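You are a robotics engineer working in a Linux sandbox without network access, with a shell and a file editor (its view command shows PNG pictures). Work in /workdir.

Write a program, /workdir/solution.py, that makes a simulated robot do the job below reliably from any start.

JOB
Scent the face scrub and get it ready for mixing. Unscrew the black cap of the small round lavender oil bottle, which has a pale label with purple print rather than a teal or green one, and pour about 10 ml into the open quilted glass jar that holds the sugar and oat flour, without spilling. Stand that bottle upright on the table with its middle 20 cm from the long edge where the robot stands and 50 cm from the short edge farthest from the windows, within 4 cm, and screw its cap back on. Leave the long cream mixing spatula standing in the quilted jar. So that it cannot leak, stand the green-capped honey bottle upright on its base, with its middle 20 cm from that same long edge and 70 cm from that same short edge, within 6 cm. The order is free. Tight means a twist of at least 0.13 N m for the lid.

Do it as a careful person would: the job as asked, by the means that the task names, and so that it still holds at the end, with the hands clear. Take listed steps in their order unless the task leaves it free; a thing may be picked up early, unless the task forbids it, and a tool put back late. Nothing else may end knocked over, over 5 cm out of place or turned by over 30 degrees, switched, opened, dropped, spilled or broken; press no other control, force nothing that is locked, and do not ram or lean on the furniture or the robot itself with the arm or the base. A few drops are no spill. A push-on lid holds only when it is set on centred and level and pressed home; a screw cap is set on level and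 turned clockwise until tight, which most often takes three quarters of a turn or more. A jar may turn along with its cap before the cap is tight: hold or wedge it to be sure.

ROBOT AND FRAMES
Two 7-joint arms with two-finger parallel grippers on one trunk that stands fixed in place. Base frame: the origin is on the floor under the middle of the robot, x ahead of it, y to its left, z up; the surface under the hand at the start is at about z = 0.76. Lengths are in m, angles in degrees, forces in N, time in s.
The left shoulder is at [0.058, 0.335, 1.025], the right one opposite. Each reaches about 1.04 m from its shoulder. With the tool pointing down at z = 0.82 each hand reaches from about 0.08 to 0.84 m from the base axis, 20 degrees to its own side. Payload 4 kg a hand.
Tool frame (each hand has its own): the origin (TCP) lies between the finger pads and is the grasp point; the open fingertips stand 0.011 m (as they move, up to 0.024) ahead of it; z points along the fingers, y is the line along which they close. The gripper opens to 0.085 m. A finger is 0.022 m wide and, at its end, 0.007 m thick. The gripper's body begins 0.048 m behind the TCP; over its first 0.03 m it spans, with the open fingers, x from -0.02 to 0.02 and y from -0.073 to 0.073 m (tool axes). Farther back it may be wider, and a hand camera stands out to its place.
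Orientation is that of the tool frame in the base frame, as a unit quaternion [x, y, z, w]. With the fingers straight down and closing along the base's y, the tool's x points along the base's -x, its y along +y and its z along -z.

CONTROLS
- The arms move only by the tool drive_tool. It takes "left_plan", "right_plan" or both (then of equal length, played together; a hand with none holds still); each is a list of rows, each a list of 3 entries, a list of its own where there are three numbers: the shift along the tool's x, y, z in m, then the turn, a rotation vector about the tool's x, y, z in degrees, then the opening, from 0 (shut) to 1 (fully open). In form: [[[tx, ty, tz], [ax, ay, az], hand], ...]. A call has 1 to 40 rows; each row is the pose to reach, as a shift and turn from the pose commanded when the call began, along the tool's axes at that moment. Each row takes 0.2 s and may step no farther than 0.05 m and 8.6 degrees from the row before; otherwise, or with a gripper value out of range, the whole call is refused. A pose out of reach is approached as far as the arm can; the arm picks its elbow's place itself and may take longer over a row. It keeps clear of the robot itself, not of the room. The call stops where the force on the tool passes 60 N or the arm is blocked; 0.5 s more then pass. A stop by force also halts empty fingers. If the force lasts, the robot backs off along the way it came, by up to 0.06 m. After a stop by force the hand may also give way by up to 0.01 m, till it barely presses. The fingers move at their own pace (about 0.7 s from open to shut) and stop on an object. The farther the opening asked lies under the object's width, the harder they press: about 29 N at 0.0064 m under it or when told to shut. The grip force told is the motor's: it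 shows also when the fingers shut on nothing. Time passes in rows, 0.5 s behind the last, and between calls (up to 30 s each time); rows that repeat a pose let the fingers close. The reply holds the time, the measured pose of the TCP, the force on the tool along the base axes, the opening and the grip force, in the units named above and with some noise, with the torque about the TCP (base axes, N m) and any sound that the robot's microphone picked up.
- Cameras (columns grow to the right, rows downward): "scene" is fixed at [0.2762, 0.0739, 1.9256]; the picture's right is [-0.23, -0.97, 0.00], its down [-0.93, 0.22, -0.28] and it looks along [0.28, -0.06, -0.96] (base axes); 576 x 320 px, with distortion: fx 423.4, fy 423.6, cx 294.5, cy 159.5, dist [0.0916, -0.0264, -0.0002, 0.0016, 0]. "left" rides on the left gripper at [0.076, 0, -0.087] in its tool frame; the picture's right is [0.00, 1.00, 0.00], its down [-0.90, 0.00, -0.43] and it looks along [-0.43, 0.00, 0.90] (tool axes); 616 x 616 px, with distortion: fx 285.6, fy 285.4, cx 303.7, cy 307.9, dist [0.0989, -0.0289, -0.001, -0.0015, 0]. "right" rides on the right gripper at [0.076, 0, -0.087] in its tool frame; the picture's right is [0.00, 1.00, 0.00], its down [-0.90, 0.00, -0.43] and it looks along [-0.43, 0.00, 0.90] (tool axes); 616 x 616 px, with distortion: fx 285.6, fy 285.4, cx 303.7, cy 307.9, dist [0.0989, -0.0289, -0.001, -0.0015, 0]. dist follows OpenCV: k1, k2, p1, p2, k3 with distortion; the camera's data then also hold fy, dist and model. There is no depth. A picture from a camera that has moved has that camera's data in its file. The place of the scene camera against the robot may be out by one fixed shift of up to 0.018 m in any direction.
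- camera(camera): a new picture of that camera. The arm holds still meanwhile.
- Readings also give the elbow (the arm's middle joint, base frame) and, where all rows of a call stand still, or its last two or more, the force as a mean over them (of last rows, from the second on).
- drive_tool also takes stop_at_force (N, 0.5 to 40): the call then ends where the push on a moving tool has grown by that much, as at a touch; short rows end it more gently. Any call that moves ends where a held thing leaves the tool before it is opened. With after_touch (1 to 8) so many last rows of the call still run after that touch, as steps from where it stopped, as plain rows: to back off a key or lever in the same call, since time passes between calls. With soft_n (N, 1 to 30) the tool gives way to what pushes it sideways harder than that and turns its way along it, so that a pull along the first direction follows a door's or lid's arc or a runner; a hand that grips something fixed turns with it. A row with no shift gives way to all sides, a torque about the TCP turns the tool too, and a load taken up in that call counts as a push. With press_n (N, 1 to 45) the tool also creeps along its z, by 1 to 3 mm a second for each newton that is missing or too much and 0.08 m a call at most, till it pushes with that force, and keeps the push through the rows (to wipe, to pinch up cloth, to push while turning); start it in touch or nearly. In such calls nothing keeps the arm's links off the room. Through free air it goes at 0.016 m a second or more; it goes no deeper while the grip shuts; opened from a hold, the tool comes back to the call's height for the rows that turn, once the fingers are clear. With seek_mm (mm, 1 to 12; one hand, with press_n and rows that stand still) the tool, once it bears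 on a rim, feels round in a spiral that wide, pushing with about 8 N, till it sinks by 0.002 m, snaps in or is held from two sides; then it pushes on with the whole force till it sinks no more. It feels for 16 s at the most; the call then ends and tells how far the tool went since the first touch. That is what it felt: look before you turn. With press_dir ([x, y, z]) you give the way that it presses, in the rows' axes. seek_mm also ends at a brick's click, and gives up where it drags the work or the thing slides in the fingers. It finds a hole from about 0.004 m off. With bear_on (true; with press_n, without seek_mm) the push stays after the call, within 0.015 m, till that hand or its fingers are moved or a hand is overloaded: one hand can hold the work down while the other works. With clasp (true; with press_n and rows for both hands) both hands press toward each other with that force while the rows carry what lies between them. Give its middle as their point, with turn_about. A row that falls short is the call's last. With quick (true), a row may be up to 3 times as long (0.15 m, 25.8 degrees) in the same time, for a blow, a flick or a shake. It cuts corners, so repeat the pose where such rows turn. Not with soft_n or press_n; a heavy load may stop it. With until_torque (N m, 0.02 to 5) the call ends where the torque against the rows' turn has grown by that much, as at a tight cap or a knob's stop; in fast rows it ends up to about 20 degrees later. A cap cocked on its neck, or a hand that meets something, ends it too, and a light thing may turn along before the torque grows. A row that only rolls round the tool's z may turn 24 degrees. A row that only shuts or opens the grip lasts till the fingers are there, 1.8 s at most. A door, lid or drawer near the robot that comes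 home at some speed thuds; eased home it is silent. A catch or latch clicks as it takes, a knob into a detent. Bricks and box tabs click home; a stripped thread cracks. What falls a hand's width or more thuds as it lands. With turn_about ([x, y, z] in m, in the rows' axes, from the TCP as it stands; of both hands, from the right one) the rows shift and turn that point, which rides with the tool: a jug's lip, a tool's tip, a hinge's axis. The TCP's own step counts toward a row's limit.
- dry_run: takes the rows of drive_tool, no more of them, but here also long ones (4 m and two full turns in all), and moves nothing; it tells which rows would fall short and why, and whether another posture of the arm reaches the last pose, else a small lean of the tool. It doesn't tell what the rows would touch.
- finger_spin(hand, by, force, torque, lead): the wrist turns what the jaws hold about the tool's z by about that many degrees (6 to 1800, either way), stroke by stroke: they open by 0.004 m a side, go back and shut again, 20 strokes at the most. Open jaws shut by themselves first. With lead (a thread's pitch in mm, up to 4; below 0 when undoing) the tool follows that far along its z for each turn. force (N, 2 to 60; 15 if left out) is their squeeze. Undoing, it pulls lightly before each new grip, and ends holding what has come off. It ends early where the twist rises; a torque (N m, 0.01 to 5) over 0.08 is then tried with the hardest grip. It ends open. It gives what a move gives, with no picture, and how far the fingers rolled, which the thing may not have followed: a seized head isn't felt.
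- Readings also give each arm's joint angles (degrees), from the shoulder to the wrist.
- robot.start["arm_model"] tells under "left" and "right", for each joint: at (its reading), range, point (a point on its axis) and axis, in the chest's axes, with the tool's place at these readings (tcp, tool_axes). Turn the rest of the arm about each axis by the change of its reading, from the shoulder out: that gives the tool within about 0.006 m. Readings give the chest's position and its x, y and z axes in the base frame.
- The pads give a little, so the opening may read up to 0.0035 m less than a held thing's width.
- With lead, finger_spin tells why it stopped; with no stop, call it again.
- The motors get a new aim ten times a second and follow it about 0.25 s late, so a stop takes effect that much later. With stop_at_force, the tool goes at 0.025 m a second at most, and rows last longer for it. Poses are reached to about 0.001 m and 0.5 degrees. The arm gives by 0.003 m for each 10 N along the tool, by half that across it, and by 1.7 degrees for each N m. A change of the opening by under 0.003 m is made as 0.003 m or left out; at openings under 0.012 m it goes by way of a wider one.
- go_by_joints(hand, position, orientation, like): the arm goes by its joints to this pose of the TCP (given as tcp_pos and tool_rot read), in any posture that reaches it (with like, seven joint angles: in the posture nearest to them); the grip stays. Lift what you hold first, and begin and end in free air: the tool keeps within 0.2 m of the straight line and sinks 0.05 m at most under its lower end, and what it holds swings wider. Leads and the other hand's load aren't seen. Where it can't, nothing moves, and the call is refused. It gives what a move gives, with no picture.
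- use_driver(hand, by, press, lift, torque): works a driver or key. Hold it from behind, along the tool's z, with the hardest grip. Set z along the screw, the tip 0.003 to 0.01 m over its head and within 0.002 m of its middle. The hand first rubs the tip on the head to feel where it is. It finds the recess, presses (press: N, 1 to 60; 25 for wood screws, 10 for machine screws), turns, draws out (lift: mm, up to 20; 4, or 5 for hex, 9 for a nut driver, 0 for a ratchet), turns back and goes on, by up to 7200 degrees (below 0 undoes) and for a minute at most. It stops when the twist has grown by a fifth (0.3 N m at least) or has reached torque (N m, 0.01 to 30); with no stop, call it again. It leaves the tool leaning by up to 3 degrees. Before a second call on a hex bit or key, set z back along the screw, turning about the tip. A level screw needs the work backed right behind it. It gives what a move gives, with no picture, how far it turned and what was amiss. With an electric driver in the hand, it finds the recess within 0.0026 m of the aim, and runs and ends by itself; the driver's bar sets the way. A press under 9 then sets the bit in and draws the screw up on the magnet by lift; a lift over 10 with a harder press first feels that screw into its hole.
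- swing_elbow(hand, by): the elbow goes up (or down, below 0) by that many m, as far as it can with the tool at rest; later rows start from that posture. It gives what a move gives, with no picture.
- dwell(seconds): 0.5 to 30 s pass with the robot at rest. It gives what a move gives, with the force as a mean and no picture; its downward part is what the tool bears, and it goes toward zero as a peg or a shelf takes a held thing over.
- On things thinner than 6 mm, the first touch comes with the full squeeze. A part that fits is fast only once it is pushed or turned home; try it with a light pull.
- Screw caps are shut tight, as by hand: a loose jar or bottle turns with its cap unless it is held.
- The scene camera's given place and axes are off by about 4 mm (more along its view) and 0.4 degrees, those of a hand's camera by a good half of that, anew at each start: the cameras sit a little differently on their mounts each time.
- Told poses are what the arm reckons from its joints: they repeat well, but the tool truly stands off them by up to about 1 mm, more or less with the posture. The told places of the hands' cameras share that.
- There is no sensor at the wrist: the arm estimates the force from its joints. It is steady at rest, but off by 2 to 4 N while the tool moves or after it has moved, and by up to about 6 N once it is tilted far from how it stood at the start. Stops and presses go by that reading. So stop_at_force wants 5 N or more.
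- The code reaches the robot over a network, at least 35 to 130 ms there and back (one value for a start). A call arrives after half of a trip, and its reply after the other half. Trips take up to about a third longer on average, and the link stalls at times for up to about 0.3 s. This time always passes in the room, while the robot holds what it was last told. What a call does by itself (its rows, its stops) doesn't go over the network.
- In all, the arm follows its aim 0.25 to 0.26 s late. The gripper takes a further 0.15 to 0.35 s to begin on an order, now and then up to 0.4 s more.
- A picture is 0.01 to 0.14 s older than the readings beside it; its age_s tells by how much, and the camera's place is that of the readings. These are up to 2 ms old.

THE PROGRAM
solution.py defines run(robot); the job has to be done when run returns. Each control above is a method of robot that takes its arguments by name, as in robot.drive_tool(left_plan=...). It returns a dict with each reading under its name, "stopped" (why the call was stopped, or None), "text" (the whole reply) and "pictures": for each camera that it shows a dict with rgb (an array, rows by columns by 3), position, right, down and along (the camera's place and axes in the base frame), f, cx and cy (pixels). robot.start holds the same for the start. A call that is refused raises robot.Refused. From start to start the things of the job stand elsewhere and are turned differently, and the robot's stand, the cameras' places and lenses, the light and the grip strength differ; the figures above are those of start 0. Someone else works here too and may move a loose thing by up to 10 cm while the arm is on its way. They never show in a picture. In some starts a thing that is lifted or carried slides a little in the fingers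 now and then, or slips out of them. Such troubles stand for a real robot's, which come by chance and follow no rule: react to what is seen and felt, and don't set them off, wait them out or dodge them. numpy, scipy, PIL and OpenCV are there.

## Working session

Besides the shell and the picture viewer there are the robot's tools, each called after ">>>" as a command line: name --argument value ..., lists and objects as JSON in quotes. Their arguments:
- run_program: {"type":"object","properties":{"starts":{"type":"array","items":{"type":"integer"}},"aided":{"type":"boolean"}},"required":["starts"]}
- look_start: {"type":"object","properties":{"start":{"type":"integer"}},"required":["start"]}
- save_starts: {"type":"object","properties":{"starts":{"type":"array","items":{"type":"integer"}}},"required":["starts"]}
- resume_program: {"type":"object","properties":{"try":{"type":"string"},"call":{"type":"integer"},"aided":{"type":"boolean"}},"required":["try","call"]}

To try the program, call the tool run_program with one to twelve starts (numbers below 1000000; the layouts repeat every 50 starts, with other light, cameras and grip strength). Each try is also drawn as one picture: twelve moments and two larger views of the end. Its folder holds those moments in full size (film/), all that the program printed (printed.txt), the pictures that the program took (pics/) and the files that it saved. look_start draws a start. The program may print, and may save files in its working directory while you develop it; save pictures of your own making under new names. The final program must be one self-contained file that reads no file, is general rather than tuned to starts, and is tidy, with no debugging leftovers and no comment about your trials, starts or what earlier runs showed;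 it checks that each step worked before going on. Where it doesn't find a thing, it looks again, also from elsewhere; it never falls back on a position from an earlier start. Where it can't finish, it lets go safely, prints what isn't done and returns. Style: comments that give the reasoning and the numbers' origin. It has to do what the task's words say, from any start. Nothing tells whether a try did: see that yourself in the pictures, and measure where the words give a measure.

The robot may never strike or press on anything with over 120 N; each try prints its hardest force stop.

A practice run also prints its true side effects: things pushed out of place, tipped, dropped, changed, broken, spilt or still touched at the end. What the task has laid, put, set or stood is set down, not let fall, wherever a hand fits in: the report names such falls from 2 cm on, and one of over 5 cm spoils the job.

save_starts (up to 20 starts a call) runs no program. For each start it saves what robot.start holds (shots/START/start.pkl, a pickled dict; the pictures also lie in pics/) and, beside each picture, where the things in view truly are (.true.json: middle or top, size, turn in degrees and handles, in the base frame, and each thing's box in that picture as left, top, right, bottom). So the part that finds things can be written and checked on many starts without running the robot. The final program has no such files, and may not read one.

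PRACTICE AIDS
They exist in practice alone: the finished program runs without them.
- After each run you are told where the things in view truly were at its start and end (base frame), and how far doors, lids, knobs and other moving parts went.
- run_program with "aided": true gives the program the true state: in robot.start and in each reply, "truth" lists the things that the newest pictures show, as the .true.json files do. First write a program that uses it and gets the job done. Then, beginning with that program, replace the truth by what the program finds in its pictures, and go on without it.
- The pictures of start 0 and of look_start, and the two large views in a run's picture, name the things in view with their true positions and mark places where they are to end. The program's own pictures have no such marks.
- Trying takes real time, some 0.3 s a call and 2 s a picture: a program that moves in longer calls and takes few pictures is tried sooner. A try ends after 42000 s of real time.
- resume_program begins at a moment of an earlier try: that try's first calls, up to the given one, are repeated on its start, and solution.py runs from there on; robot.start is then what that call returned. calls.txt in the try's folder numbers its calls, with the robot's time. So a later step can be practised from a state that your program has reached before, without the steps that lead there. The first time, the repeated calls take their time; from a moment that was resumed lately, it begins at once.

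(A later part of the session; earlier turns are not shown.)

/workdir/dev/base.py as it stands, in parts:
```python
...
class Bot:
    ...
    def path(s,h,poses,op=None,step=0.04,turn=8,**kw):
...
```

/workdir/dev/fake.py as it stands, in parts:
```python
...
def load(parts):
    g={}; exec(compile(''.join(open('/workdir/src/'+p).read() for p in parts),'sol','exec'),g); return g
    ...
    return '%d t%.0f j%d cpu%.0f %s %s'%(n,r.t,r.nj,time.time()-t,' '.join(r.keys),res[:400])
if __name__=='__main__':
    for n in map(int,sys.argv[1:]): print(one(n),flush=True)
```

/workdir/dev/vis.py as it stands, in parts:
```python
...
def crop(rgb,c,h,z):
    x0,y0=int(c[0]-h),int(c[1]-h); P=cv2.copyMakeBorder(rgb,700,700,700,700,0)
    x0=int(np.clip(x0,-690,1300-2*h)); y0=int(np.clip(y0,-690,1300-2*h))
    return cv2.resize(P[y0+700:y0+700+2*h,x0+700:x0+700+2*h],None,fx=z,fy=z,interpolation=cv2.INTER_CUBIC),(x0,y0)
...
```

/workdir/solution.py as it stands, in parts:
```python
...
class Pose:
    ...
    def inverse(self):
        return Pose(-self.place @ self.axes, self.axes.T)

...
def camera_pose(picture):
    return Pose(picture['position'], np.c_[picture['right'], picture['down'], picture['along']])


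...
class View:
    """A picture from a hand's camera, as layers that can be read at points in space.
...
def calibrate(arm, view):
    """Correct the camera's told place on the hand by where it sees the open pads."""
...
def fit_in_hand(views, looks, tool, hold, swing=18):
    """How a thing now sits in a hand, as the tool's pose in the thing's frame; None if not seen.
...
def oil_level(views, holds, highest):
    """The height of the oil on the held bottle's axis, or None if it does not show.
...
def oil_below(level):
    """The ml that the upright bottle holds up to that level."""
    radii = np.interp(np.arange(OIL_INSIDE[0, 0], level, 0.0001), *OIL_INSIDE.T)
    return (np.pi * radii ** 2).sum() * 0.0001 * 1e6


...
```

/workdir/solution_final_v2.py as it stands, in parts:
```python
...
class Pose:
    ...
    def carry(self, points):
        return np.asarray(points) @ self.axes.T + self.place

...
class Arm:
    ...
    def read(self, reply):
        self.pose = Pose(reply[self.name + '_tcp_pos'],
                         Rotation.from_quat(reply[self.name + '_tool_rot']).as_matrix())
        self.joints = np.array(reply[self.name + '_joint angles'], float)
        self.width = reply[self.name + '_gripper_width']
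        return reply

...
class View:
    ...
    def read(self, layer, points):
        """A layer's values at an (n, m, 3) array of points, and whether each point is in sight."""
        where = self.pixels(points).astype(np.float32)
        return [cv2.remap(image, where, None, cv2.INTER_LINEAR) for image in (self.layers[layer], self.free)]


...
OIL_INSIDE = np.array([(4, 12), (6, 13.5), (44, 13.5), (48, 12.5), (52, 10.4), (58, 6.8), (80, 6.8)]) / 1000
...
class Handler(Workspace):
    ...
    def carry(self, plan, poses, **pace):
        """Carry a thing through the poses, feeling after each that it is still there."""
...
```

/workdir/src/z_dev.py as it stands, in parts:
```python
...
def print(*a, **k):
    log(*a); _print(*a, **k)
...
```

>>> run_program --starts '[218,219,226,234,237,238,242,245,247,289]' --aided false

```text
start 218: the program ran to its end; ended at 357 s after 140 calls; force stops 0; side effects: none; picture: runs/034_start218/film.png
truly, at the start (base frame, m): lavender oil bottle middle [0.735, 0.365, 0.8], turned -80.0 degrees; quilted glass jar middle [0.892, -0.084, 0.811], turned -117.0 degrees; mixing spatula middle [0.511, -0.294, 0.762], turned -95.0 degrees; honey bottle middle [0.716, 0.091, 0.788], turned -66.0 degrees; vanilla cap middle [0.66, 0.295, 0.858], turned -78.0 degrees; vanilla extract bottle middle [0.66, 0.295, 0.811], turned -78.0 degrees; lid middle [0.7, 0.435, 0.834], turned -105.0 degrees; lid middle [0.735, 0.365, 0.834], turned -80.0 degrees; metal screw band middle [0.685, 0.198, 0.768], turned -60.0 degrees; flat metal lid middle [0.685, 0.198, 0.761], turned -76.0 degrees; tea tree oil bottle middle [0.7, 0.435, 0.8], turned -105.0 degrees; gift jar lid middle [0.655, 0.55, 0.811], turned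 -90.0 degrees
truly, at the end (base frame, m): lavender oil bottle middle [0.503, 0.248, 0.8], turned -98.0 degrees; quilted glass jar middle [0.892, -0.084, 0.811], turned -117.0 degrees; white table top [0.7, 0.05, 0.76], turned -90.0 degrees; mixing spatula middle [0.894, -0.084, 0.856], turned 41.0 degrees; honey bottle middle [0.502, 0.049, 0.849], turned 6.0 degrees; lid middle [0.503, 0.248, 0.835], turned 172.0 degrees; vanilla cap middle [0.66, 0.295, 0.858], turned -78.0 degrees; lid middle [0.7, 0.435, 0.834], turned -105.0 degrees; gift jar lid middle [0.655, 0.55, 0.811], turned -90.0 degrees; kitchen scale tare button middle [0.589, -0.58, 0.779], slid to -0.0 (shut 0.0, open 0.002); vanilla extract bottle middle [0.66, 0.295, 0.811], turned -78.0 degrees; honey flip lid middle [0.502, 0.048, 0.947], turned to -0.0 degrees (shut 0.0, open 165.0); lid middle [0.615, 0.675, 0.834], turned -70.0 degrees; honey cap middle [0.502, 0.049, 0.934], turned 6.0 degrees; tea tree oil bottle middle [0.7, 0.435, 0.8], turned -105.0 degrees; small gift jar middle [0.655, 0.55, 0.788], turned -90.0 degrees
truly, parts that move: honey flip lid turns from 0 (shut) to 165 (open) degrees: 0 at the start, 0 to 0 on the way, -0 at the end; kitchen scale tare button slides from 0 (shut) to 2 (open) mm: -0 at the start, -0 to -0 on the way, -0 at the end

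start 219: the program ran to its end; ended at 354 s after 138 calls; force stops 0; side effects: none; picture: runs/034_start219/film.png
truly, at the start (base frame, m): lavender oil bottle middle [0.735, 0.315, 0.8], turned -80.0 degrees; quilted glass jar middle [0.863, -0.178, 0.811], turned 108.0 degrees; mixing spatula middle [0.494, -0.097, 0.762], turned -43.0 degrees; honey bottle middle [0.716, 0.041, 0.788], turned -66.0 degrees; vanilla cap middle [0.66, 0.245, 0.858], turned -78.0 degrees; vanilla extract bottle middle [0.66, 0.245, 0.811], turned -78.0 degrees
truly, at the end (base frame, m): lavender oil bottle middle [0.505, 0.2, 0.8], turned -97.0 degrees; quilted glass jar middle [0.863, -0.178, 0.811], turned 108.0 degrees; white table top [0.7, 0.0, 0.76], turned -90.0 degrees; honey bottle middle [0.507, 0.002, 0.849], turned 2.0 degrees; lid middle [0.505, 0.2, 0.835], turned 174.0 degrees; gift jar lid middle [0.655, 0.5, 0.811], turned -90.0 degrees; vanilla cap middle [0.66, 0.245, 0.858], turned -78.0 degrees; lid middle [0.7, 0.385, 0.834], turned -105.0 degrees; small gift jar middle [0.655, 0.5, 0.788], turned -90.0 degrees; tea tree oil bottle middle [0.7, 0.385, 0.8], turned -105.0 degrees; kitchen scale tare button middle [0.589, -0.63, 0.779], slid to -0.0 (shut 0.0, open 0.002); vanilla extract bottle middle [0.66, 0.245, 0.811], turned -78.0 degrees; small measuring spoon middle [0.691, -0.399, 0.765], turned -2.0 degrees; kitchen scale middle [0.675, -0.575, 0.769], turned -90.0 degrees
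truly, parts that move: honey flip lid turns from 0 (shut) to 165 (open) degrees: 0 at the start, 0 to 0 on the way, -0 at the end; kitchen scale tare button slides from 0 (shut) to 2 (open) mm: -0 at the start, -0 to -0 on the way, -0 at the end

start 226: the program ran to its end; ended at 336 s after 135 calls; force stops 0; side effects: none; picture: runs/034_start226/film.png
truly, at the start (base frame, m): lavender oil bottle middle [0.685, 0.265, 0.8], turned -80.0 degrees; quilted glass jar middle [0.836, 0.025, 0.811], turned 104.0 degrees; white table top [0.65, -0.05, 0.76], turned -90.0 degrees; mixing spatula middle [0.503, -0.297, 0.762], turned -99.0 degrees; honey bottle middle [0.666, -0.009, 0.788], turned -66.0 degrees; lid middle [0.565, 0.575, 0.834], turned -70.0 degrees
truly, at the end (base frame, m): lavender oil bottle middle [0.456, 0.148, 0.8], turned -95.0 degrees; quilted glass jar middle [0.836, 0.025, 0.811], turned 104.0 degrees; white table top [0.65, -0.05, 0.76], turned -90.0 degrees; mixing spatula middle [0.841, 0.028, 0.855], turned -153.0 degrees; honey bottle middle [0.46, -0.049, 0.849], turned 0.0 degrees; lid middle [0.565, 0.575, 0.834], turned -70.0 degrees; gift jar lid middle [0.605, 0.45, 0.811], turned -90.0 degrees; lid middle [0.65, 0.335, 0.834], turned -105.0 degrees; small gift jar middle [0.605, 0.45, 0.788], turned -90.0 degrees; eucalyptus oil bottle middle [0.565, 0.575, 0.8], turned -70.0 degrees; vanilla cap middle [0.61, 0.195, 0.858], turned -78.0 degrees; lid middle [0.456, 0.148, 0.835], turned 176.0 degrees; tea tree oil bottle middle [0.65, 0.335, 0.8], turned -105.0 degrees; honey flip lid middle [0.46, -0.05, 0.947], turned to -0.0 degrees (shut 0.0, open 165.0); small measuring spoon middle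 [0.641, -0.449, 0.765], turned -2.0 degrees; honey cap middle [0.46, -0.049, 0.934], turned 0.0 degrees
truly, parts that move: honey flip lid turns from 0 (shut) to 165 (open) degrees: 0 at the start, 0 to 0 on the way, -0 at the end

start 234: the program ran to its end; ended at 343 s after 139 calls; force stops 0; side effects: none; picture: runs/034_start234/film.png
truly, at the start (base frame, m): lavender oil bottle middle [0.685, 0.315, 0.8], turned -80.0 degrees; quilted glass jar middle [0.798, -0.108, 0.811], turned 151.0 degrees; mixing spatula middle [0.632, -0.273, 0.762], turned -178.0 degrees; honey bottle middle [0.666, 0.041, 0.788], turned -66.0 degrees; vanilla cap middle [0.61, 0.245, 0.858], turned -78.0 degrees; vanilla extract bottle middle [0.61, 0.245, 0.811], turned -78.0 degrees; lid middle [0.685, 0.315, 0.834], turned -80.0 degrees; lid middle [0.65, 0.385, 0.834], turned -105.0 degrees; metal screw band middle [0.635, 0.148, 0.768], turned -60.0 degrees
truly, at the end (base frame, m): lavender oil bottle middle [0.448, 0.199, 0.8], turned -96.0 degrees; quilted glass jar middle [0.798, -0.108, 0.811], turned 151.0 degrees; white table top [0.65, 0.0, 0.76], turned -90.0 degrees; mixing spatula middle [0.795, -0.107, 0.856], turned -5.0 degrees; honey bottle middle [0.449, 0.003, 0.849], turned 6.0 degrees; lid middle [0.448, 0.199, 0.834], turned 173.0 degrees; lid middle [0.65, 0.385, 0.834], turned -105.0 degrees; vanilla cap middle [0.61, 0.245, 0.858], turned -78.0 degrees; tea tree oil bottle middle [0.65, 0.385, 0.8], turned -105.0 degrees; vanilla extract bottle middle [0.61, 0.245, 0.811], turned -78.0 degrees; kitchen scale tare button middle [0.539, -0.63, 0.779], slid to -0.0 (shut 0.0, open 0.002); small measuring spoon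 middle [0.641, -0.399, 0.765], turned -2.0 degrees; kitchen scale middle [0.625, -0.575, 0.769], turned -90.0 degrees; medium measuring spoon middle [0.659, -0.35, 0.766], turned 7.0 degrees; honey flip lid middle [0.449, 0.002, 0.947], turned to -0.0 degrees (shut 0.0, open 165.0); honey cap middle [0.449, 0.003, 0.934], turned 6.0 degrees
truly, parts that move: honey flip lid turns from 0 (shut) to 165 (open) degrees: 0 at the start, 0 to 0 on the way, -0 at the end; kitchen scale tare button slides from 0 (shut) to 2 (open) mm: -0 at the start, -0 to -0 on the way, -0 at the end

start 237: the program ran to its end; ended at 339 s after 137 calls; force stops 0; side effects: none; picture: runs/034_start237/film.png
truly, at the start (base frame, m): lavender oil bottle middle [0.735, 0.315, 0.8], turned -80.0 degrees; quilted glass jar middle [0.848, -0.2, 0.811], turned 157.0 degrees; mixing spatula middle [0.567, -0.255, 0.762], turned 92.0 degrees; honey bottle middle [0.716, 0.041, 0.788], turned -66.0 degrees
truly, at the end (base frame, m): lavender oil bottle middle [0.5, 0.195, 0.8], turned -97.0 degrees; quilted glass jar middle [0.848, -0.2, 0.811], turned 157.0 degrees; white table top [0.7, 0.0, 0.76], turned -90.0 degrees; mixing spatula middle [0.848, -0.199, 0.856], turned 38.0 degrees; honey bottle middle [0.498, -0.006, 0.849], turned 2.0 degrees; lid middle [0.5, 0.195, 0.834], turned 172.0 degrees; vanilla cap middle [0.66, 0.245, 0.858], turned -78.0 degrees; lid middle [0.7, 0.385, 0.834], turned -105.0 degrees; tea tree oil bottle middle [0.7, 0.385, 0.8], turned -105.0 degrees; kitchen scale tare button middle [0.589, -0.63, 0.779], slid to -0.0 (shut 0.0, open 0.002); vanilla extract bottle middle [0.66, 0.245, 0.811], turned -78.0 degrees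; small measuring spoon middle [0.691, -0.399, 0.765], turned -2.0 degrees; kitchen scale middle [0.675, -0.575, 0.769], turned -90.0 degrees; honey flip lid middle [0.499, -0.007, 0.947], turned to -0.0 degrees (shut 0.0, open 165.0)
truly, parts that move: honey flip lid turns from 0 (shut) to 165 (open) degrees: 0 at the start, 0 to 0 on the way, -0 at the end; kitchen scale tare button slides from 0 (shut) to 2 (open) mm: -0 at the start, -0 to -0 on the way, -0 at the end

start 238: the program ran to its end; ended at 365 s after 140 calls; force stops 0; side effects: none; picture: runs/034_start238/film.png
truly, at the start (base frame, m): lavender oil bottle middle [0.735, 0.315, 0.8], turned -80.0 degrees; quilted glass jar middle [0.952, -0.01, 0.811], turned 21.0 degrees; mixing spatula middle [0.512, -0.311, 0.762], turned 81.0 degrees; honey bottle middle [0.716, 0.041, 0.788], turned -66.0 degrees; lid middle [0.615, 0.625, 0.834], turned -70.0 degrees
truly, at the end (base frame, m): lavender oil bottle middle [0.498, 0.197, 0.8], turned -96.0 degrees; quilted glass jar middle [0.952, -0.01, 0.811], turned 21.0 degrees; white table top [0.7, 0.0, 0.76], turned -90.0 degrees; mixing spatula middle [0.953, -0.009, 0.856], turned -132.0 degrees; honey bottle middle [0.5, -0.003, 0.849], turned 3.0 degrees; lid middle [0.498, 0.197, 0.835], turned 173.0 degrees; gift jar lid middle [0.655, 0.5, 0.811], turned -90.0 degrees; vanilla cap middle [0.66, 0.245, 0.858], turned -78.0 degrees; lid middle [0.615, 0.625, 0.834], turned -70.0 degrees; lid middle [0.7, 0.385, 0.834], turned -105.0 degrees; small gift jar middle [0.655, 0.5, 0.788], turned -90.0 degrees; eucalyptus oil bottle middle [0.615, 0.625, 0.8], turned -70.0 degrees; tea tree oil bottle middle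 [0.7, 0.385, 0.8], turned -105.0 degrees; kitchen scale tare button middle [0.589, -0.63, 0.779], slid to -0.0 (shut 0.0, open 0.002); vanilla extract bottle middle [0.66, 0.245, 0.811], turned -78.0 degrees; small measuring spoon middle [0.691, -0.399, 0.765], turned -2.0 degrees
truly, parts that move: honey flip lid turns from 0 (shut) to 165 (open) degrees: 0 at the start, 0 to 0 on the way, -0 at the end; kitchen scale tare button slides from 0 (shut) to 2 (open) mm: -0 at the start, -0 to -0 on the way, -0 at the end

start 242: the program ran to its end; ended at 331 s after 135 calls; force stops 0; side effects: none; picture: runs/034_start242/film.png
truly, at the start (base frame, m): lavender oil bottle middle [0.735, 0.315, 0.8], turned -80.0 degrees; quilted glass jar middle [0.877, -0.063, 0.811], turned -173.0 degrees; white table top [0.7, 0.0, 0.76], turned -90.0 degrees; mixing spatula middle [0.495, -0.224, 0.762], turned 52.0 degrees; honey bottle middle [0.716, 0.041, 0.788], turned -66.0 degrees; lid middle [0.615, 0.625, 0.834], turned -70.0 degrees
truly, at the end (base frame, m): lavender oil bottle middle [0.505, 0.198, 0.8], turned -97.0 degrees; quilted glass jar middle [0.877, -0.064, 0.811], turned -172.0 degrees; white table top [0.7, 0.0, 0.76], turned -90.0 degrees; mixing spatula middle [0.884, -0.063, 0.856], turned 172.0 degrees; honey bottle middle [0.507, 0.006, 0.849], turned 2.0 degrees; lid middle [0.505, 0.198, 0.835], turned 173.0 degrees; gift jar lid middle [0.655, 0.5, 0.811], turned -90.0 degrees; vanilla cap middle [0.66, 0.245, 0.858], turned -78.0 degrees; lid middle [0.7, 0.385, 0.834], turned -105.0 degrees; lid middle [0.615, 0.625, 0.834], turned -70.0 degrees; small gift jar middle [0.655, 0.5, 0.788], turned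 -90.0 degrees; tea tree oil bottle middle [0.7, 0.385, 0.8], turned -105.0 degrees; eucalyptus oil bottle middle [0.615, 0.625, 0.8], turned -70.0 degrees; kitchen scale tare button middle [0.589, -0.63, 0.779], slid to -0.0 (shut 0.0, open 0.002); vanilla extract bottle middle [0.66, 0.245, 0.811], turned -78.0 degrees; small measuring spoon middle [0.691, -0.399, 0.765], turned -2.0 degrees
truly, parts that move: honey flip lid turns from 0 (shut) to 165 (open) degrees: 0 at the start, 0 to 0 on the way, -0 at the end; kitchen scale tare button slides from 0 (shut) to 2 (open) mm: -0 at the start, -0 to -0 on the way, -0 at the end

start 245: the program ran to its end; ended at 376 s after 147 calls; force stops 0; side effects: none; picture: runs/034_start245/film.png
truly, at the start (base frame, m): lavender oil bottle middle [0.685, 0.365, 0.8], turned -80.0 degrees; quilted glass jar middle [0.835, 0.102, 0.811], turned 146.0 degrees; mixing spatula middle [0.445, -0.197, 0.762], turned -69.0 degrees; honey bottle middle [0.666, 0.091, 0.788], turned -66.0 degrees; large measuring spoon middle [0.665, -0.092, 0.769], turned 20.0 degrees; vanilla cap middle [0.61, 0.295, 0.858], turned -78.0 degrees
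truly, at the end (base frame, m): lavender oil bottle middle [0.455, 0.25, 0.8], turned -97.0 degrees; quilted glass jar middle [0.835, 0.102, 0.811], turned 146.0 degrees; white table top [0.65, 0.05, 0.76], turned -90.0 degrees; mixing spatula middle [0.838, 0.103, 0.856], turned 3.0 degrees; honey bottle middle [0.453, 0.052, 0.849], turned 9.0 degrees; lid middle [0.455, 0.25, 0.835], turned 165.0 degrees; vanilla cap middle [0.61, 0.295, 0.858], turned -78.0 degrees; lid middle [0.65, 0.435, 0.834], turned -105.0 degrees; gift jar lid middle [0.605, 0.55, 0.811], turned -90.0 degrees; vanilla extract bottle middle [0.61, 0.295, 0.811], turned -78.0 degrees; kitchen scale tare button middle [0.539, -0.58, 0.779], slid to -0.0 (shut 0.0, open 0.002); tea tree oil bottle middle [0.65, 0.435, 0.8], turned -105.0 degrees; small gift jar middle [0.605, 0.55, 0.788], turned -90.0 degrees; honey flip lid middle [0.453, 0.051, 0.947], turned to -0.0 degrees (shut 0.0, open 165.0); kitchen scale middle [0.625, -0.525, 0.769], turned -90.0 degrees; honey cap middle [0.453, 0.052, 0.934], turned 9.0 degrees
truly, parts that move: kitchen scale tare button slides from 0 (shut) to 2 (open) mm: -0 at the start, -0 to -0 on the way, -0 at the end; honey flip lid turns from 0 (shut) to 165 (open) degrees: 0 at the start, 0 to 0 on the way, -0 at the end

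start 247: the program ran to its end; ended at 375 s after 147 calls; force stops 0; side effects: none; picture: runs/034_start247/film.png
truly, at the start (base frame, m): lavender oil bottle middle [0.685, 0.315, 0.8], turned -80.0 degrees; quilted glass jar middle [0.848, -0.143, 0.811], turned -137.0 degrees; mixing spatula middle [0.423, -0.251, 0.762], turned 153.0 degrees; honey bottle middle [0.666, 0.041, 0.788], turned -66.0 degrees; lid middle [0.565, 0.625, 0.834], turned -70.0 degrees; large measuring spoon middle [0.665, -0.142, 0.769], turned 20.0 degrees; eucalyptus oil bottle middle [0.565, 0.625, 0.8], turned -70.0 degrees
truly, at the end (base frame, m): lavender oil bottle middle [0.45, 0.202, 0.8], turned -97.0 degrees; quilted glass jar middle [0.848, -0.143, 0.811], turned -137.0 degrees; white table top [0.65, 0.0, 0.76], turned -90.0 degrees; mixing spatula middle [0.848, -0.147, 0.856], turned 102.0 degrees; honey bottle middle [0.45, 0.004, 0.849], turned 6.0 degrees; lid middle [0.45, 0.202, 0.835], turned 174.0 degrees; gift jar lid middle [0.605, 0.5, 0.811], turned -90.0 degrees; lid middle [0.65, 0.385, 0.834], turned -105.0 degrees; vanilla cap middle [0.61, 0.245, 0.858], turned -78.0 degrees; small gift jar middle [0.605, 0.5, 0.788], turned -90.0 degrees; tea tree oil bottle middle [0.65, 0.385, 0.8], turned -105.0 degrees; vanilla extract bottle middle [0.61, 0.245, 0.811], turned -78.0 degrees; kitchen scale tare button middle [0.539, -0.63, 0.779], slid to -0.0 (shut 0.0, open 0.002); small measuring spoon middle [0.641, -0.399, 0.765], turned -2.0 degrees; kitchen scale middle [0.625, -0.575, 0.769], turned -90.0 degrees; medium measuring spoon middle [0.659, -0.35, 0.766], turned 7.0 degrees
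truly, parts that move: honey flip lid turns from 0 (shut) to 165 (open) degrees: 0 at the start, 0 to 0 on the way, -0 at the end; kitchen scale tare button slides from 0 (shut) to 2 (open) mm: -0 at the start, -0 to -0 on the way, -0 at the end

start 289: the program ran to its end; ended at 364 s after 140 calls; force stops 0; side effects: none; picture: runs/034_start289/film.png
truly, at the start (base frame, m): lavender oil bottle middle [0.735, 0.265, 0.8], turned -80.0 degrees; quilted glass jar middle [0.87, -0.104, 0.811], turned -82.0 degrees; mixing spatula middle [0.543, -0.332, 0.762], turned -89.0 degrees; honey bottle middle [0.716, -0.009, 0.788], turned -66.0 degrees; vanilla cap middle [0.66, 0.195, 0.858], turned -78.0 degrees; vanilla extract bottle middle [0.66, 0.195, 0.811], turned -78.0 degrees; lid middle [0.7, 0.335, 0.834], turned -105.0 degrees
truly, at the end (base frame, m): lavender oil bottle middle [0.505, 0.151, 0.8], turned -97.0 degrees; quilted glass jar middle [0.87, -0.104, 0.811], turned -82.0 degrees; white table top [0.7, -0.05, 0.76], turned -90.0 degrees; mixing spatula middle [0.871, -0.105, 0.856], turned 108.0 degrees; honey bottle middle [0.504, -0.049, 0.849], turned -2.0 degrees; lid middle [0.615, 0.575, 0.834], turned -70.0 degrees; gift jar lid middle [0.655, 0.45, 0.811], turned -90.0 degrees; lid middle [0.505, 0.151, 0.835], turned 171.0 degrees; lid middle [0.7, 0.335, 0.834], turned -105.0 degrees; eucalyptus oil bottle middle [0.615, 0.575, 0.8], turned -70.0 degrees; small gift jar middle [0.655, 0.45, 0.788], turned -90.0 degrees; vanilla cap middle [0.66, 0.195, 0.858], turned -78.0 degrees; honey flip lid middle [0.504, -0.05, 0.947], turned to -0.0 degrees (shut 0.0, open 165.0); honey cap middle [0.504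, -0.049, 0.934], turned -2.0 degrees; tea tree oil bottle middle [0.7, 0.335, 0.8], turned -105.0 degrees; small measuring spoon middle [0.691, -0.449, 0.765], turned -2.0 degrees
truly, parts that move: honey flip lid turns from 0 (shut) to 165 (open) degrees: 0 at the start, 0 to 0 on the way, -0 at the end
```

```bash
cd /workdir; md5sum solution.py solution_final_v2.py runs/034_start219/solution.py; cat runs/034_start*/printed.txt | wc -c; cat > dev/doses.py <<'E'
import sys, glob, json, numpy as np
sys.path.insert(0, '.')
from PIL import Image, ImageDraw
from types import SimpleNamespace
import solution as S
def pic(p):
    d = json.load(open(p[:-3] + 'json')); d['rgb'] = np.array(Image.open(p).convert('RGB')); return d
tiles = []
for d in sorted(glob.glob('runs/%s_start*' % sys.argv[1])):
    files = sorted(glob.glob(d + '/pics/*_right.png'))
    first = pic(files[0]); cam = S.camera_pose(first)
    z = np.array([0.076, 0, -0.087]); ax = np.c_[[0, 1, 0], [-0.9026, 0, -0.4305], [-0.4305, 0, 0.9026]]
    mount = S.Pose(z, ax)
    arm = SimpleNamespace(told_mount=mount, mount=mount, width=0.085)
    S.calibrate(arm, S.View(pic(files[2]), arm)); arm.width = 0.031
    res = []
    for f in files[3:]:
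        p = pic(f); tool = S.camera_pose(p) * mount.inverse()
        if abs(tool.axes[2, 2]) < 0.03 and tool.axes[2, 0] > 0.99 and abs(tool.place[0] - 0.52) < 0.01:
            v = S.View(p, arm); hold = S.fit_in_hand([v], S.held_looks, v.tool, S.BODY_HOLD)
            lv = hold and S.oil_level([v], [hold], 0.062 if len(res) < 2 else 0.052)
            res.append((f, lv and round(S.oil_below(lv), 1)))
    print(d[-8:], [(f[-13:-10], v) for f, v in res], 'dose', res[1][1] and res[2][1] and round(res[1][1] - res[2][1], 1))
    tiles.append([Image.open(res[i][0]).convert('RGB').crop((240, 150, 368, 400)) for i in (1, 2)] + [d[-3:]])
im = Image.new('RGB', (128 * len(tiles), 500))
for i, (a, b, n) in enumerate(tiles):
    im.paste(a, (128 * i, 0)); im.paste(b, (128 * i, 250)); ImageDraw.Draw(im).text((128 * i + 2, 2), n, fill=(255, 0, 0))
im.save('v_dose_%s.png' % sys.argv[1])
E
python dev/doses.py 034; python dev/doses.py 030
```

```text
4f0526f5fa6df3658c38eb8f0e3a6782  solution.py
4f0526f5fa6df3658c38eb8f0e3a6782  solution_final_v2.py
4f0526f5fa6df3658c38eb8f0e3a6782  runs/034_start219/solution.py
0
start218 [('046', np.float64(25.3)), ('049', np.float64(25.3)), ('066', np.float64(15.8)), ('067', np.float64(15.6))] dose 9.5
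start219 [('045', np.float64(25.3)), ('048', np.float64(25.3)), ('064', np.float64(15.2)), ('065', np.float64(15.2))] dose 10.1
start226 [('045', np.float64(25.3)), ('048', np.float64(25.3)), ('064', np.float64(15.0)), ('065', np.float64(15.2))] dose 10.3
start234 [('045', np.float64(25.3)), ('048', np.float64(25.2)), ('068', np.float64(14.9)), ('069', np.float64(14.9))] dose 10.3
start237 [('046', np.float64(25.4)), ('049', np.float64(25.4)), ('065', np.float64(15.5)), ('066', np.float64(15.5))] dose 9.9
start238 [('044', np.float64(25.4)), ('047', np.float64(25.4)), ('063', np.float64(15.2)), ('064', np.float64(15.2)), ('071', np.float64(15.2))] dose 10.2
start242 [('042', np.float64(25.3)), ('045', np.float64(25.3)), ('061', np.float64(15.2)), ('062', np.float64(15.2))] dose 10.1
start245 [('048', np.float64(25.3)), ('051', np.float64(25.3)), ('070', np.float64(14.2)), ('071', np.float64(14.4))] dose 11.1
start247 [('043', np.float64(25.3)), ('046', np.float64(25.2)), ('062', np.float64(15.3)), ('063', np.float64(15.3))] dose 9.9
start289 [('046', np.float64(25.4)), ('049', np.float64(25.3)), ('065', np.float64(15.6)), ('066', np.float64(15.6)), ('073', np.float64(15.8))] dose 9.7
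_start40 [('043', np.float64(25.3)), ('046', np.float64(25.3)), ('062', np.float64(15.9)), ('063', np.float64(15.9))] dose 9.4
_start41 [('048', np.float64(25.3)), ('051', np.float64(25.4)), ('067', np.float64(14.8)), ('068', np.float64(14.9))] dose 10.6
_start42 [('043', np.float64(25.3)), ('046', np.float64(25.4)), ('062', np.float64(15.0)), ('063', np.float64(14.8)), ('070', np.float64(15.0))] dose 10.4
_start43 [('046', np.float64(25.2)), ('049', np.float64(25.3)), ('065', np.float64(14.6)), ('066', np.float64(14.5))] dose 10.7
_start44 [('047', np.float64(25.4)), ('050', np.float64(25.4)), ('066', np.float64(15.9)), ('067', np.float64(16.1))] dose 9.5
_start45 [('043', np.float64(25.3)), ('046', np.float64(25.0)), ('062', np.float64(15.3)), ('063', np.float64(15.3))] dose 9.7
_start46 [('045', np.float64(25.3)), ('048', np.float64(25.3)), ('064', np.float64(15.2)), ('065', np.float64(15.2))] dose 10.1
_start47 [('047', np.float64(25.4)), ('050', np.float64(28.0)), ('066', np.float64(18.5)), ('067', np.float64(18.4))] dose 9.5
_start48 [('047', np.float64(25.4)), ('050', np.float64(25.4)), ('066', np.float64(15.2)), ('067', np.float64(15.0))] dose 10.2
_start49 [('045', np.float64(25.3)), ('048', np.float64(25.2)), ('064', np.float64(15.0)), ('065', np.float64(15.0))] dose 10.2
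```

View /workdir/runs/034_start219/film.png

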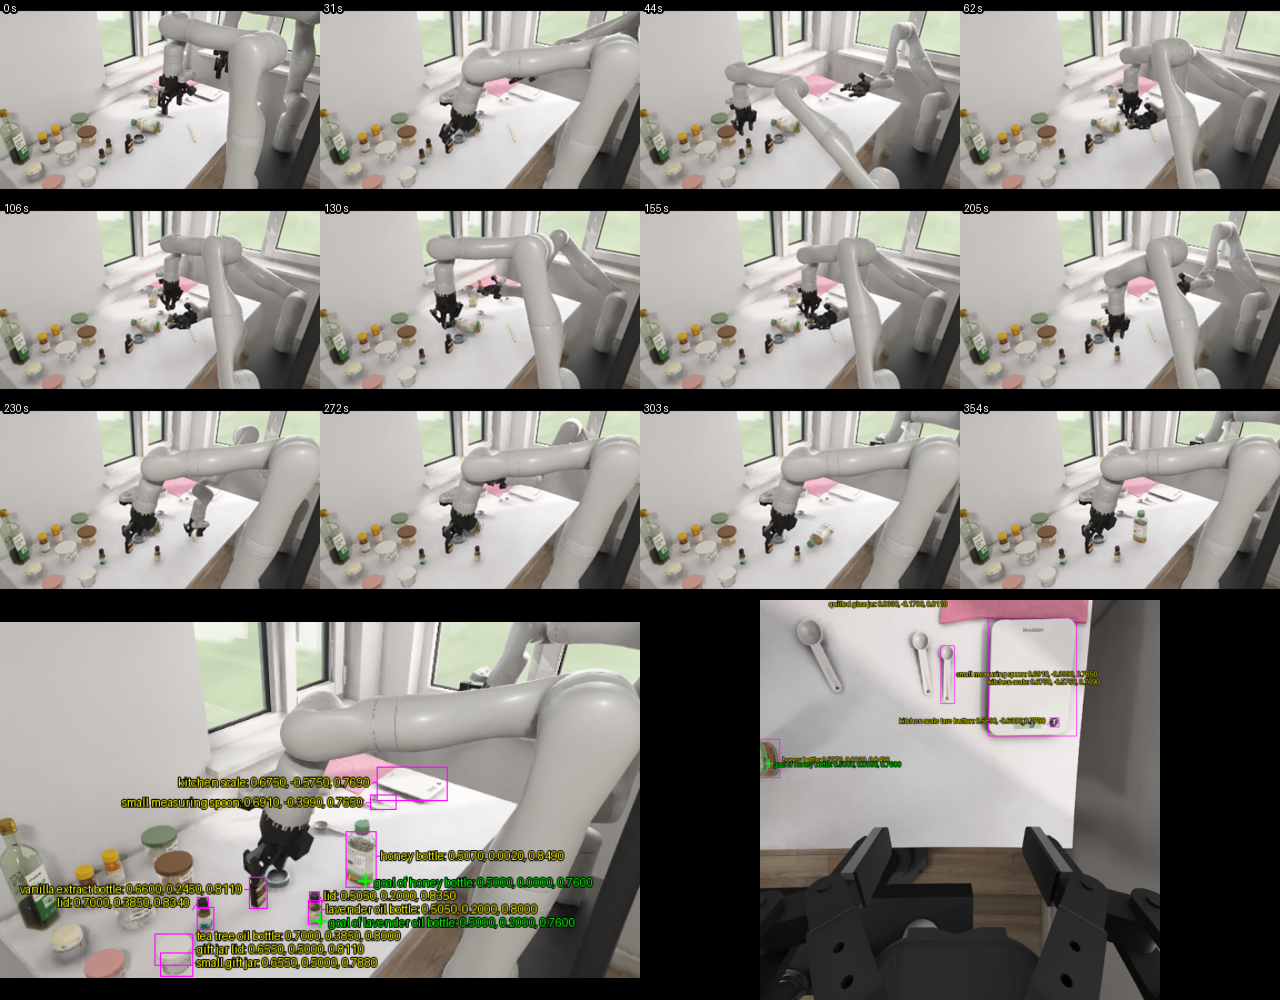

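```bash
cd /workdir; python - <<'E'
from PIL import Image, ImageDraw
ps=['runs/030_start47/pics/%s_right.png'%n for n in ('047','050','066')]+['runs/030_start46/pics/%s_right.png'%n for n in ('048','064')]
im=Image.new('RGB',(300*5,750))
for i,p in enumerate(ps):
    t=Image.open(p).convert('RGB').crop((254,130,354,380)).resize((300,750),Image.LANCZOS); ImageDraw.Draw(t).text((4,4),p[9:],fill=(255,0,0)); im.paste(t,(300*i,0))
im.save('v_47.png')
E
ls runs/034_start219/pics | grep png | tail -14 | tr '\n' ' '
```

```text
111_left.png 112_right.png 113_left.png 114_left.png 117_left.png 121_right.png 126_right.png 129_right.png 137_right.png 143_right.png 146_right.png 157_right.png 161_left.png 164_right.png 
```

View /workdir/v_47.png

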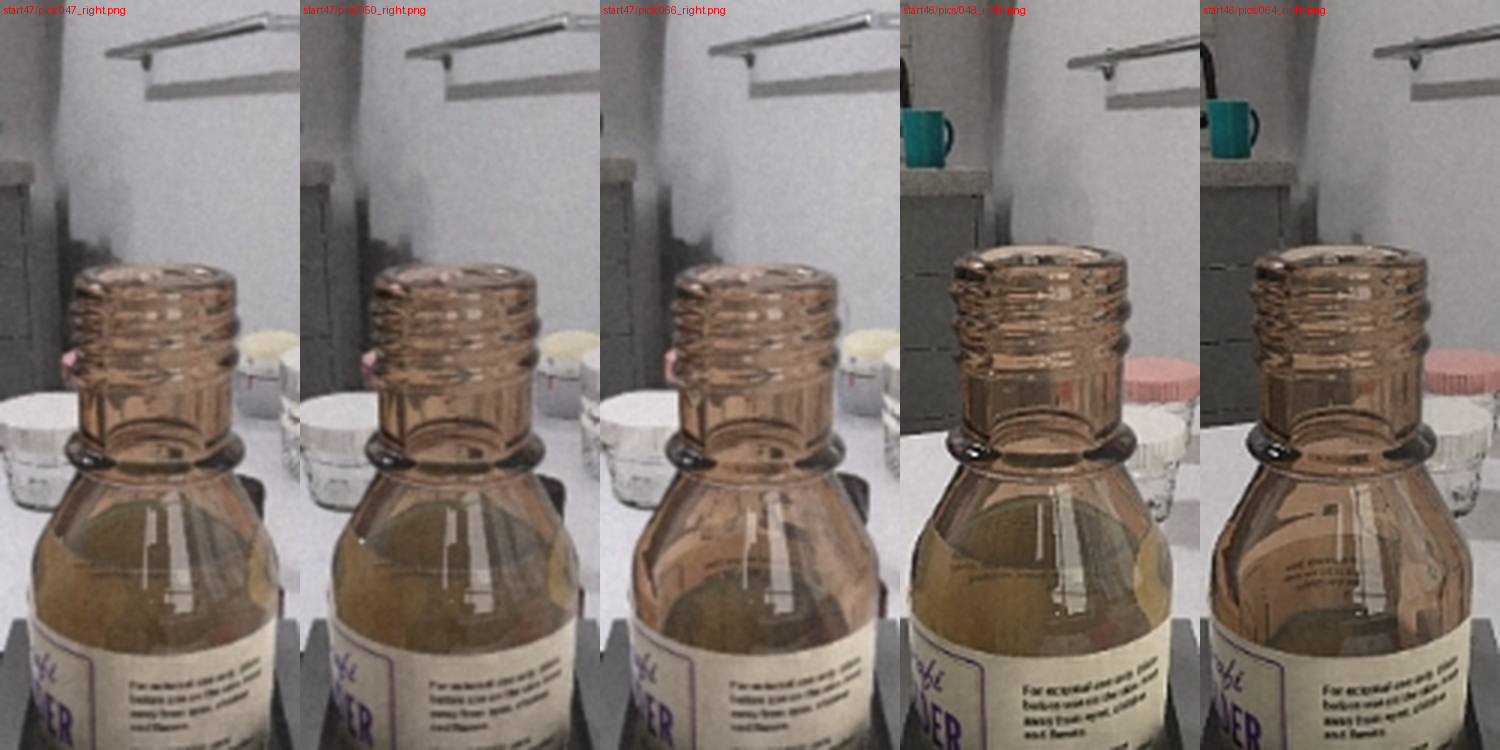

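```bash
cd /workdir; cat > dev/levels.py <<'E'
"""Collect every picture of the held open bottle at the meeting place, with its fitted hold."""
import sys, glob, json, pickle, numpy as np
sys.path.insert(0, '.')
from PIL import Image
from types import SimpleNamespace
from multiprocessing import Pool
import solution_final_v2 as S
mount = S.Pose([0.076, 0, -0.087], np.c_[[0, 1, 0], [-0.9026, 0, -0.4305], [-0.4305, 0, 0.9026]])
def pic(p, rgb=True):
    d = json.load(open(p[:-3] + 'json'))
    if rgb: d['rgb'] = np.array(Image.open(p).convert('RGB'))
    return d
def one(d):
    files = sorted(glob.glob(d + '/pics/*_right.png'))
    if len(files) < 8: return []
    arm = SimpleNamespace(told_mount=mount, mount=mount, width=0.085)
    S.calibrate(arm, S.View(pic(files[2]), arm)); arm.width = 0.031
    res, after = [], False
    for f in files[3:]:
        tool = S.camera_pose(pic(f, False)) * mount.inverse()
        if abs(tool.axes[2, 2]) < 0.03 and tool.axes[2, 0] > 0.99 and abs(tool.place[0] - 0.52) < 0.01:
            v = S.View(pic(f), arm); hold = S.fit_in_hand([v], S.held_looks, v.tool, S.BODY_HOLD)
            if hold: res.append(dict(f=f, after=after, hold=(hold.place, hold.axes), mount=(arm.mount.place, arm.mount.axes)))
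        elif res and tool.place[0] > 0.6: after = True
    return res
if __name__ == '__main__':
    ds = [d for d in sorted(glob.glob('runs/0[23][0-9]_start*')) if int(d[5:8]) not in (31, 32, 33)]
    out = sum(Pool(4).map(one, ds), [])
    pickle.dump(out, open('dev/levels.pkl', 'wb')); print(len(ds), len(out), len({o['f'].split('/')[1] for o in out}))
E
nproc; time python dev/levels.py
cat > dev/lv2.py <<'E'
import sys, pickle, numpy as np
sys.path.insert(0, '.'); sys.path.insert(0, 'dev')
from levels import *
def load(o):
    arm = SimpleNamespace(told_mount=mount, mount=S.Pose(*o['mount']), width=0.031)
    return S.View(pic(o['f']), arm), S.Pose(*o['hold'])
def surface(view, hold, levels, angles=np.radians(np.linspace(-70, 70, 35))):
    bottle = view.tool * hold.inverse()
    up, x = S.UP @ bottle.axes, np.tile(levels[:, None], len(angles))
    for _ in range(10):
        radius = np.interp(x, *S.OIL_INSIDE.T)
        x = (x + levels[:, None] - radius * (up[1] * np.sin(angles) + up[2] * np.cos(angles)) / up[0]) / 2
    return bottle.carry(np.stack([x, radius * np.sin(angles), radius * np.cos(angles)], axis=-1))
LV = np.arange(0.026, 0.062, 0.00025)
def old(view, hold):
    points = surface(view, hold, LV)
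    above, below = (view.read('red', points + S.UP * gap)[0] for gap in (0.0012, -0.0012))
    return np.clip((above - below) / 0.12, -1, 1).mean(axis=1)
if __name__ == '__main__':
    D = pickle.load(open('dev/levels.pkl', 'rb'))
    import cv2
    im = np.full((900, 1500, 3), 255, np.uint8)
    for o in D:
        v, h = load(o); s = old(v, h); red = np.median(v.read('red', surface(v, h, LV))[0], axis=1)
        col = (0, 0, 255) if '030_start47' in o['f'] else (180, 180, 180)
        o['s'], o['red'], o['col'] = s, red, col
    for o in sorted(D, key=lambda o: o['col'][0] == 0):
        x0 = 750 * o['after']
        for y0, val, k in ((250, o['s'], 200), (880, o['red'], 800)):
            cv2.polylines(im, [np.c_[x0 + (LV - 0.026) * 20000, y0 - val * k].astype(np.int32)], False, o['col'], 1, cv2.LINE_AA)
    for x0 in (0, 750):
        for mm in range(30, 62, 5): cv2.putText(im, str(mm), (x0 + (mm - 26) * 20 - 8, 480), 0, 0.5, (0, 0, 0))
    cv2.imwrite('v_prof.png', im)
    for o in D:
        if not o['after']:
            hi = o['s'][LV > 0.055].max(); tr = o['s'][(LV > 0.046) & (LV < 0.054)].max()
            if tr - hi < 0.12: print(o['f'], 'true %.2f false %.2f' % (tr, hi))
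E
python dev/lv2.py
```

```text
2
103 276 71
runs/020_start11/pics/066_right.png true 0.07 false 0.08
runs/020_start12/pics/063_right.png true 0.18 false 0.23
runs/020_start13/pics/057_right.png true 0.12 false 0.04
runs/020_start14/pics/063_right.png true 0.02 false 0.49
runs/020_start14/pics/067_right.png true 0.67 false 0.56
runs/020_start15/pics/064_right.png true 0.09 false 0.08
runs/020_start4/pics/068_right.png true -0.01 false 0.48
runs/020_start6/pics/066_right.png true -0.06 false 0.60
runs/020_start6/pics/070_right.png true 0.53 false 0.45
runs/020_start9/pics/062_right.png true -0.05 false 0.06
runs/020_start9/pics/066_right.png true 0.49 false 0.43
runs/023_start1/pics/048_right.png true 0.60 false 0.51
runs/023_start1/pics/051_right.png true 0.62 false 0.53
runs/023_start9/pics/071_right.png true 0.42 false 0.35
runs/024_start10/pics/055_right.png true 0.60 false 0.51
runs/024_start16/pics/043_right.png true 0.66 false 0.56
runs/024_start16/pics/046_right.png true 0.61 false 0.58
runs/024_start21/pics/043_right.png true 0.51 false 0.44
runs/024_start21/pics/046_right.png true 0.53 false 0.43
runs/024_start23/pics/045_right.png true 0.52 false 0.49
runs/024_start23/pics/048_right.png true 0.54 false 0.49
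runs/024_start23/pics/064_right.png true 0.37 false 0.36
runs/024_start23/pics/065_right.png true 0.38 false 0.36
runs/024_start29/pics/048_right.png true 0.63 false 0.59
runs/024_start3/pics/048_right.png true 0.62 false 0.51
runs/024_start5/pics/052_right.png true 0.59 false 0.47
runs/025_start56/pics/053_right.png true 0.62 false 0.52
runs/025_start58/pics/049_right.png true 0.52 false 0.43
runs/025_start58/pics/052_right.png true 0.52 false 0.46
runs/025_start62/pics/047_right.png true 0.52 false 0.44
runs/025_start62/pics/050_right.png true 0.50 false 0.44
runs/025_start63/pics/051_right.png true 0.62 false 0.51
runs/025_start63/pics/054_right.png true 0.60 false 0.57
runs/025_start64/pics/045_right.png true 0.59 false 0.52
runs/025_start68/pics/046_right.png true 0.58 false 0.50
runs/025_start86/pics/051_right.png true 0.61 false 0.49
runs/029_start151/pics/047_right.png true 0.52 false 0.47
runs/029_start151/pics/050_right.png true 0.56 false 0.48
runs/029_start159/pics/062_right.png true 0.44 false 0.48
runs/029_start159/pics/063_right.png true 0.46 false 0.45
runs/029_start170/pics/045_right.png true 0.59 false 0.53
runs/029_start170/pics/048_right.png true 0.60 false 0.55
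runs/029_start172/pics/049_right.png true 0.61 false 0.55
runs/029_start174/pics/047_right.png true 0.55 false 0.45
runs/029_start174/pics/050_right.png true 0.54 false 0.49
runs/029_start175/pics/048_right.png true 0.55 false 0.49
runs/029_start175/pics/051_right.png true 0.54 false 0.52
runs/029_start176/pics/050_right.png true 0.58 false 0.47
runs/029_start180/pics/045_right.png true 0.59 false 0.47
runs/029_start180/pics/048_right.png true 0.59 false 0.50
runs/029_start182/pics/044_right.png true 0.63 false 0.52
runs/029_start182/pics/047_right.png true 0.62 false 0.54
runs/030_start44/pics/047_right.png true 0.62 false 0.51
runs/030_start44/pics/050_right.png true 0.61 false 0.52
runs/030_start46/pics/048_right.png true 0.57 false 0.50
runs/030_start47/pics/047_right.png true 0.54 false 0.43
runs/030_start47/pics/050_right.png true 0.52 false 0.61
runs/034_start219/pics/048_right.png true 0.59 false 0.51
runs/034_start226/pics/045_right.png true 0.48 false 0.41
runs/034_start226/pics/048_right.png true 0.51 false 0.46
runs/034_start238/pics/044_right.png true 0.59 false 0.53
runs/034_start238/pics/047_right.png true 0.60 false 0.56
runs/034_start245/pics/048_right.png true 0.67 false 0.55
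runs/034_start245/pics/051_right.png true 0.63 false 0.56
runs/034_start247/pics/046_right.png true 0.55 false 0.52
runs/034_start289/pics/049_right.png true 0.57 false 0.48
real	0m25.619s
user	0m46.856s
sys	0m2.093s
```

View /workdir/v_prof.png

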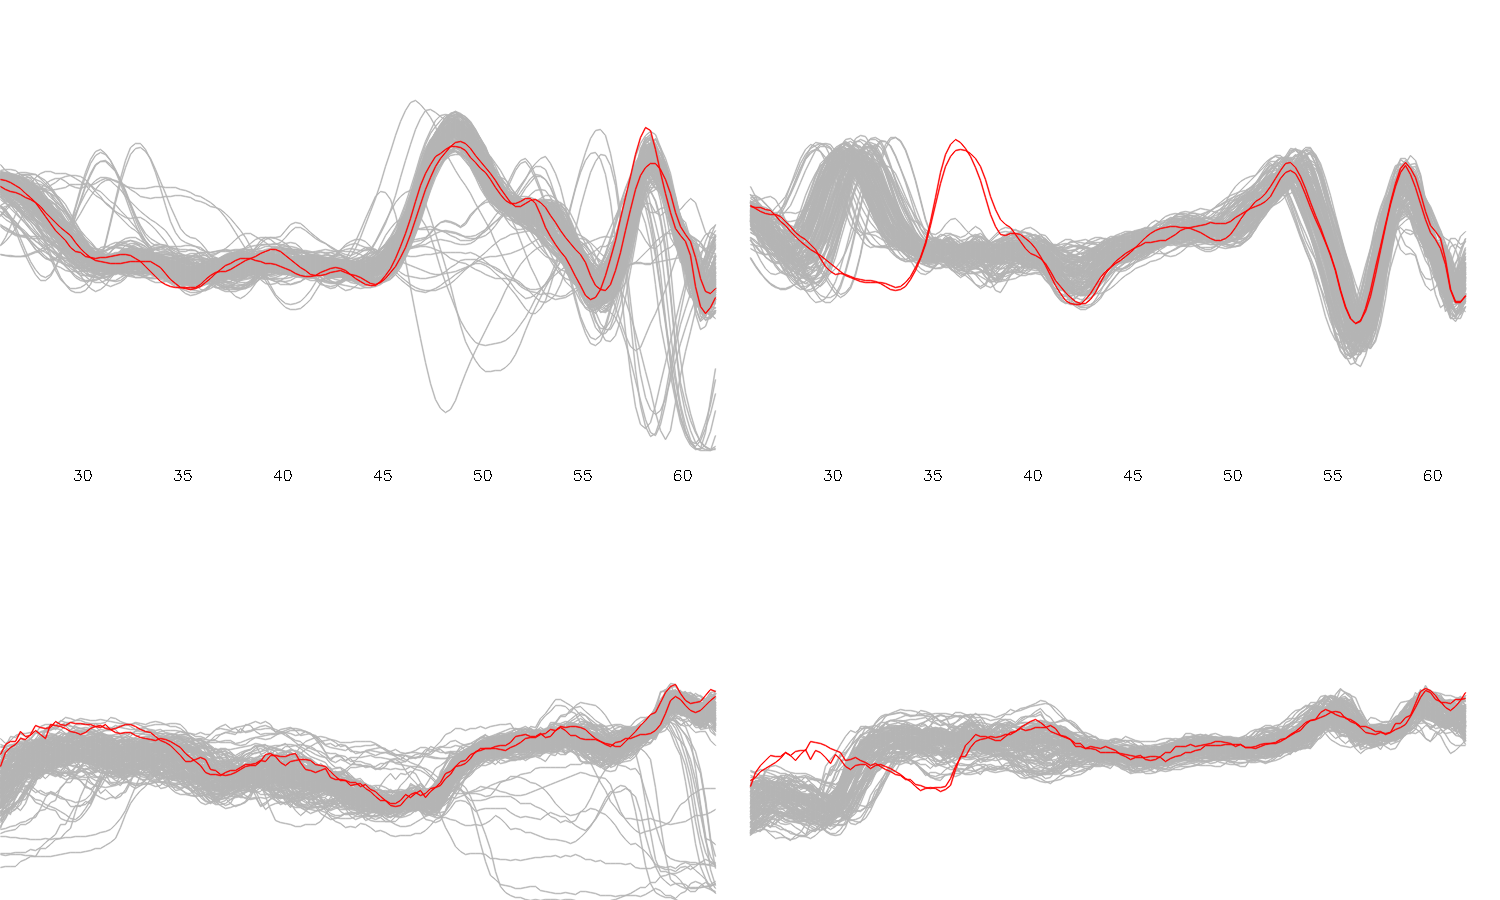

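```bash
cd /workdir; cat > dev/lv3.py <<'E'
from lv2 import *
import cv2
D = [o for o in pickle.load(open('dev/levels.pkl', 'rb')) if int(o['f'][5:8]) >= 23]
im = np.full((1100, 1500, 3), 255, np.uint8)
for o in sorted(D, key=lambda o: '030_start47' in o['f']):
    v, h = load(o); P = surface(v, h, LV)
    rd = lambda layer, g: v.read(layer, P + S.UP * g)[0]
    green = np.median(rd('green', 0), axis=1)
    step = np.clip((rd('green', -0.0012) - rd('green', 0.0012)) / 0.08, -1, 1).mean(axis=1)
    wide = np.clip((np.mean([rd('green', -g) - rd('green', g) for g in (0.001, 0.002, 0.003)], axis=0)) / 0.08, -1, 1).mean(axis=1)
    col = (0, 0, 255) if '030_start47' in o['f'] else (180, 180, 180)
    x0 = 750 * o['after']
    for y0, val, k in ((250, step, 200), (600, wide, 200), (1000, green, 1200)):
        cv2.polylines(im, [np.c_[x0 + (LV - 0.026) * 20000, y0 - val * k].astype(np.int32)], False, col, 1, cv2.LINE_AA)
        cv2.line(im, (0, y0), (1500, y0), (255, 0, 0))
for x0 in (0, 750):
    for mm in range(30, 62, 5): cv2.putText(im, str(mm), (x0 + (mm - 26) * 20 - 8, 380), 0, 0.5, (0, 0, 0))
cv2.imwrite('v_prof.png', im)
E
PYTHONPATH=dev python dev/lv3.py
```

```text
Traceback (most recent call last):
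  File "/workdir/dev/lv3.py", line 1, in <module>
    from lv2 import *
  File "/workdir/dev/lv2.py", line 3, in <module>
    from levels import *
  File "/workdir/dev/levels.py", line 7, in <module>
    import solution_final_v2 as S
  File "/workdir/solution_final_v2.py", line 15, in <module>
    import cv2
ModuleNotFoundError: No module named 'cv2'
```

View /workdir/v_prof.png

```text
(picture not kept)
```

```bash
cd /workdir; python dev/lv3.py && echo ok
```

```text
ok
```

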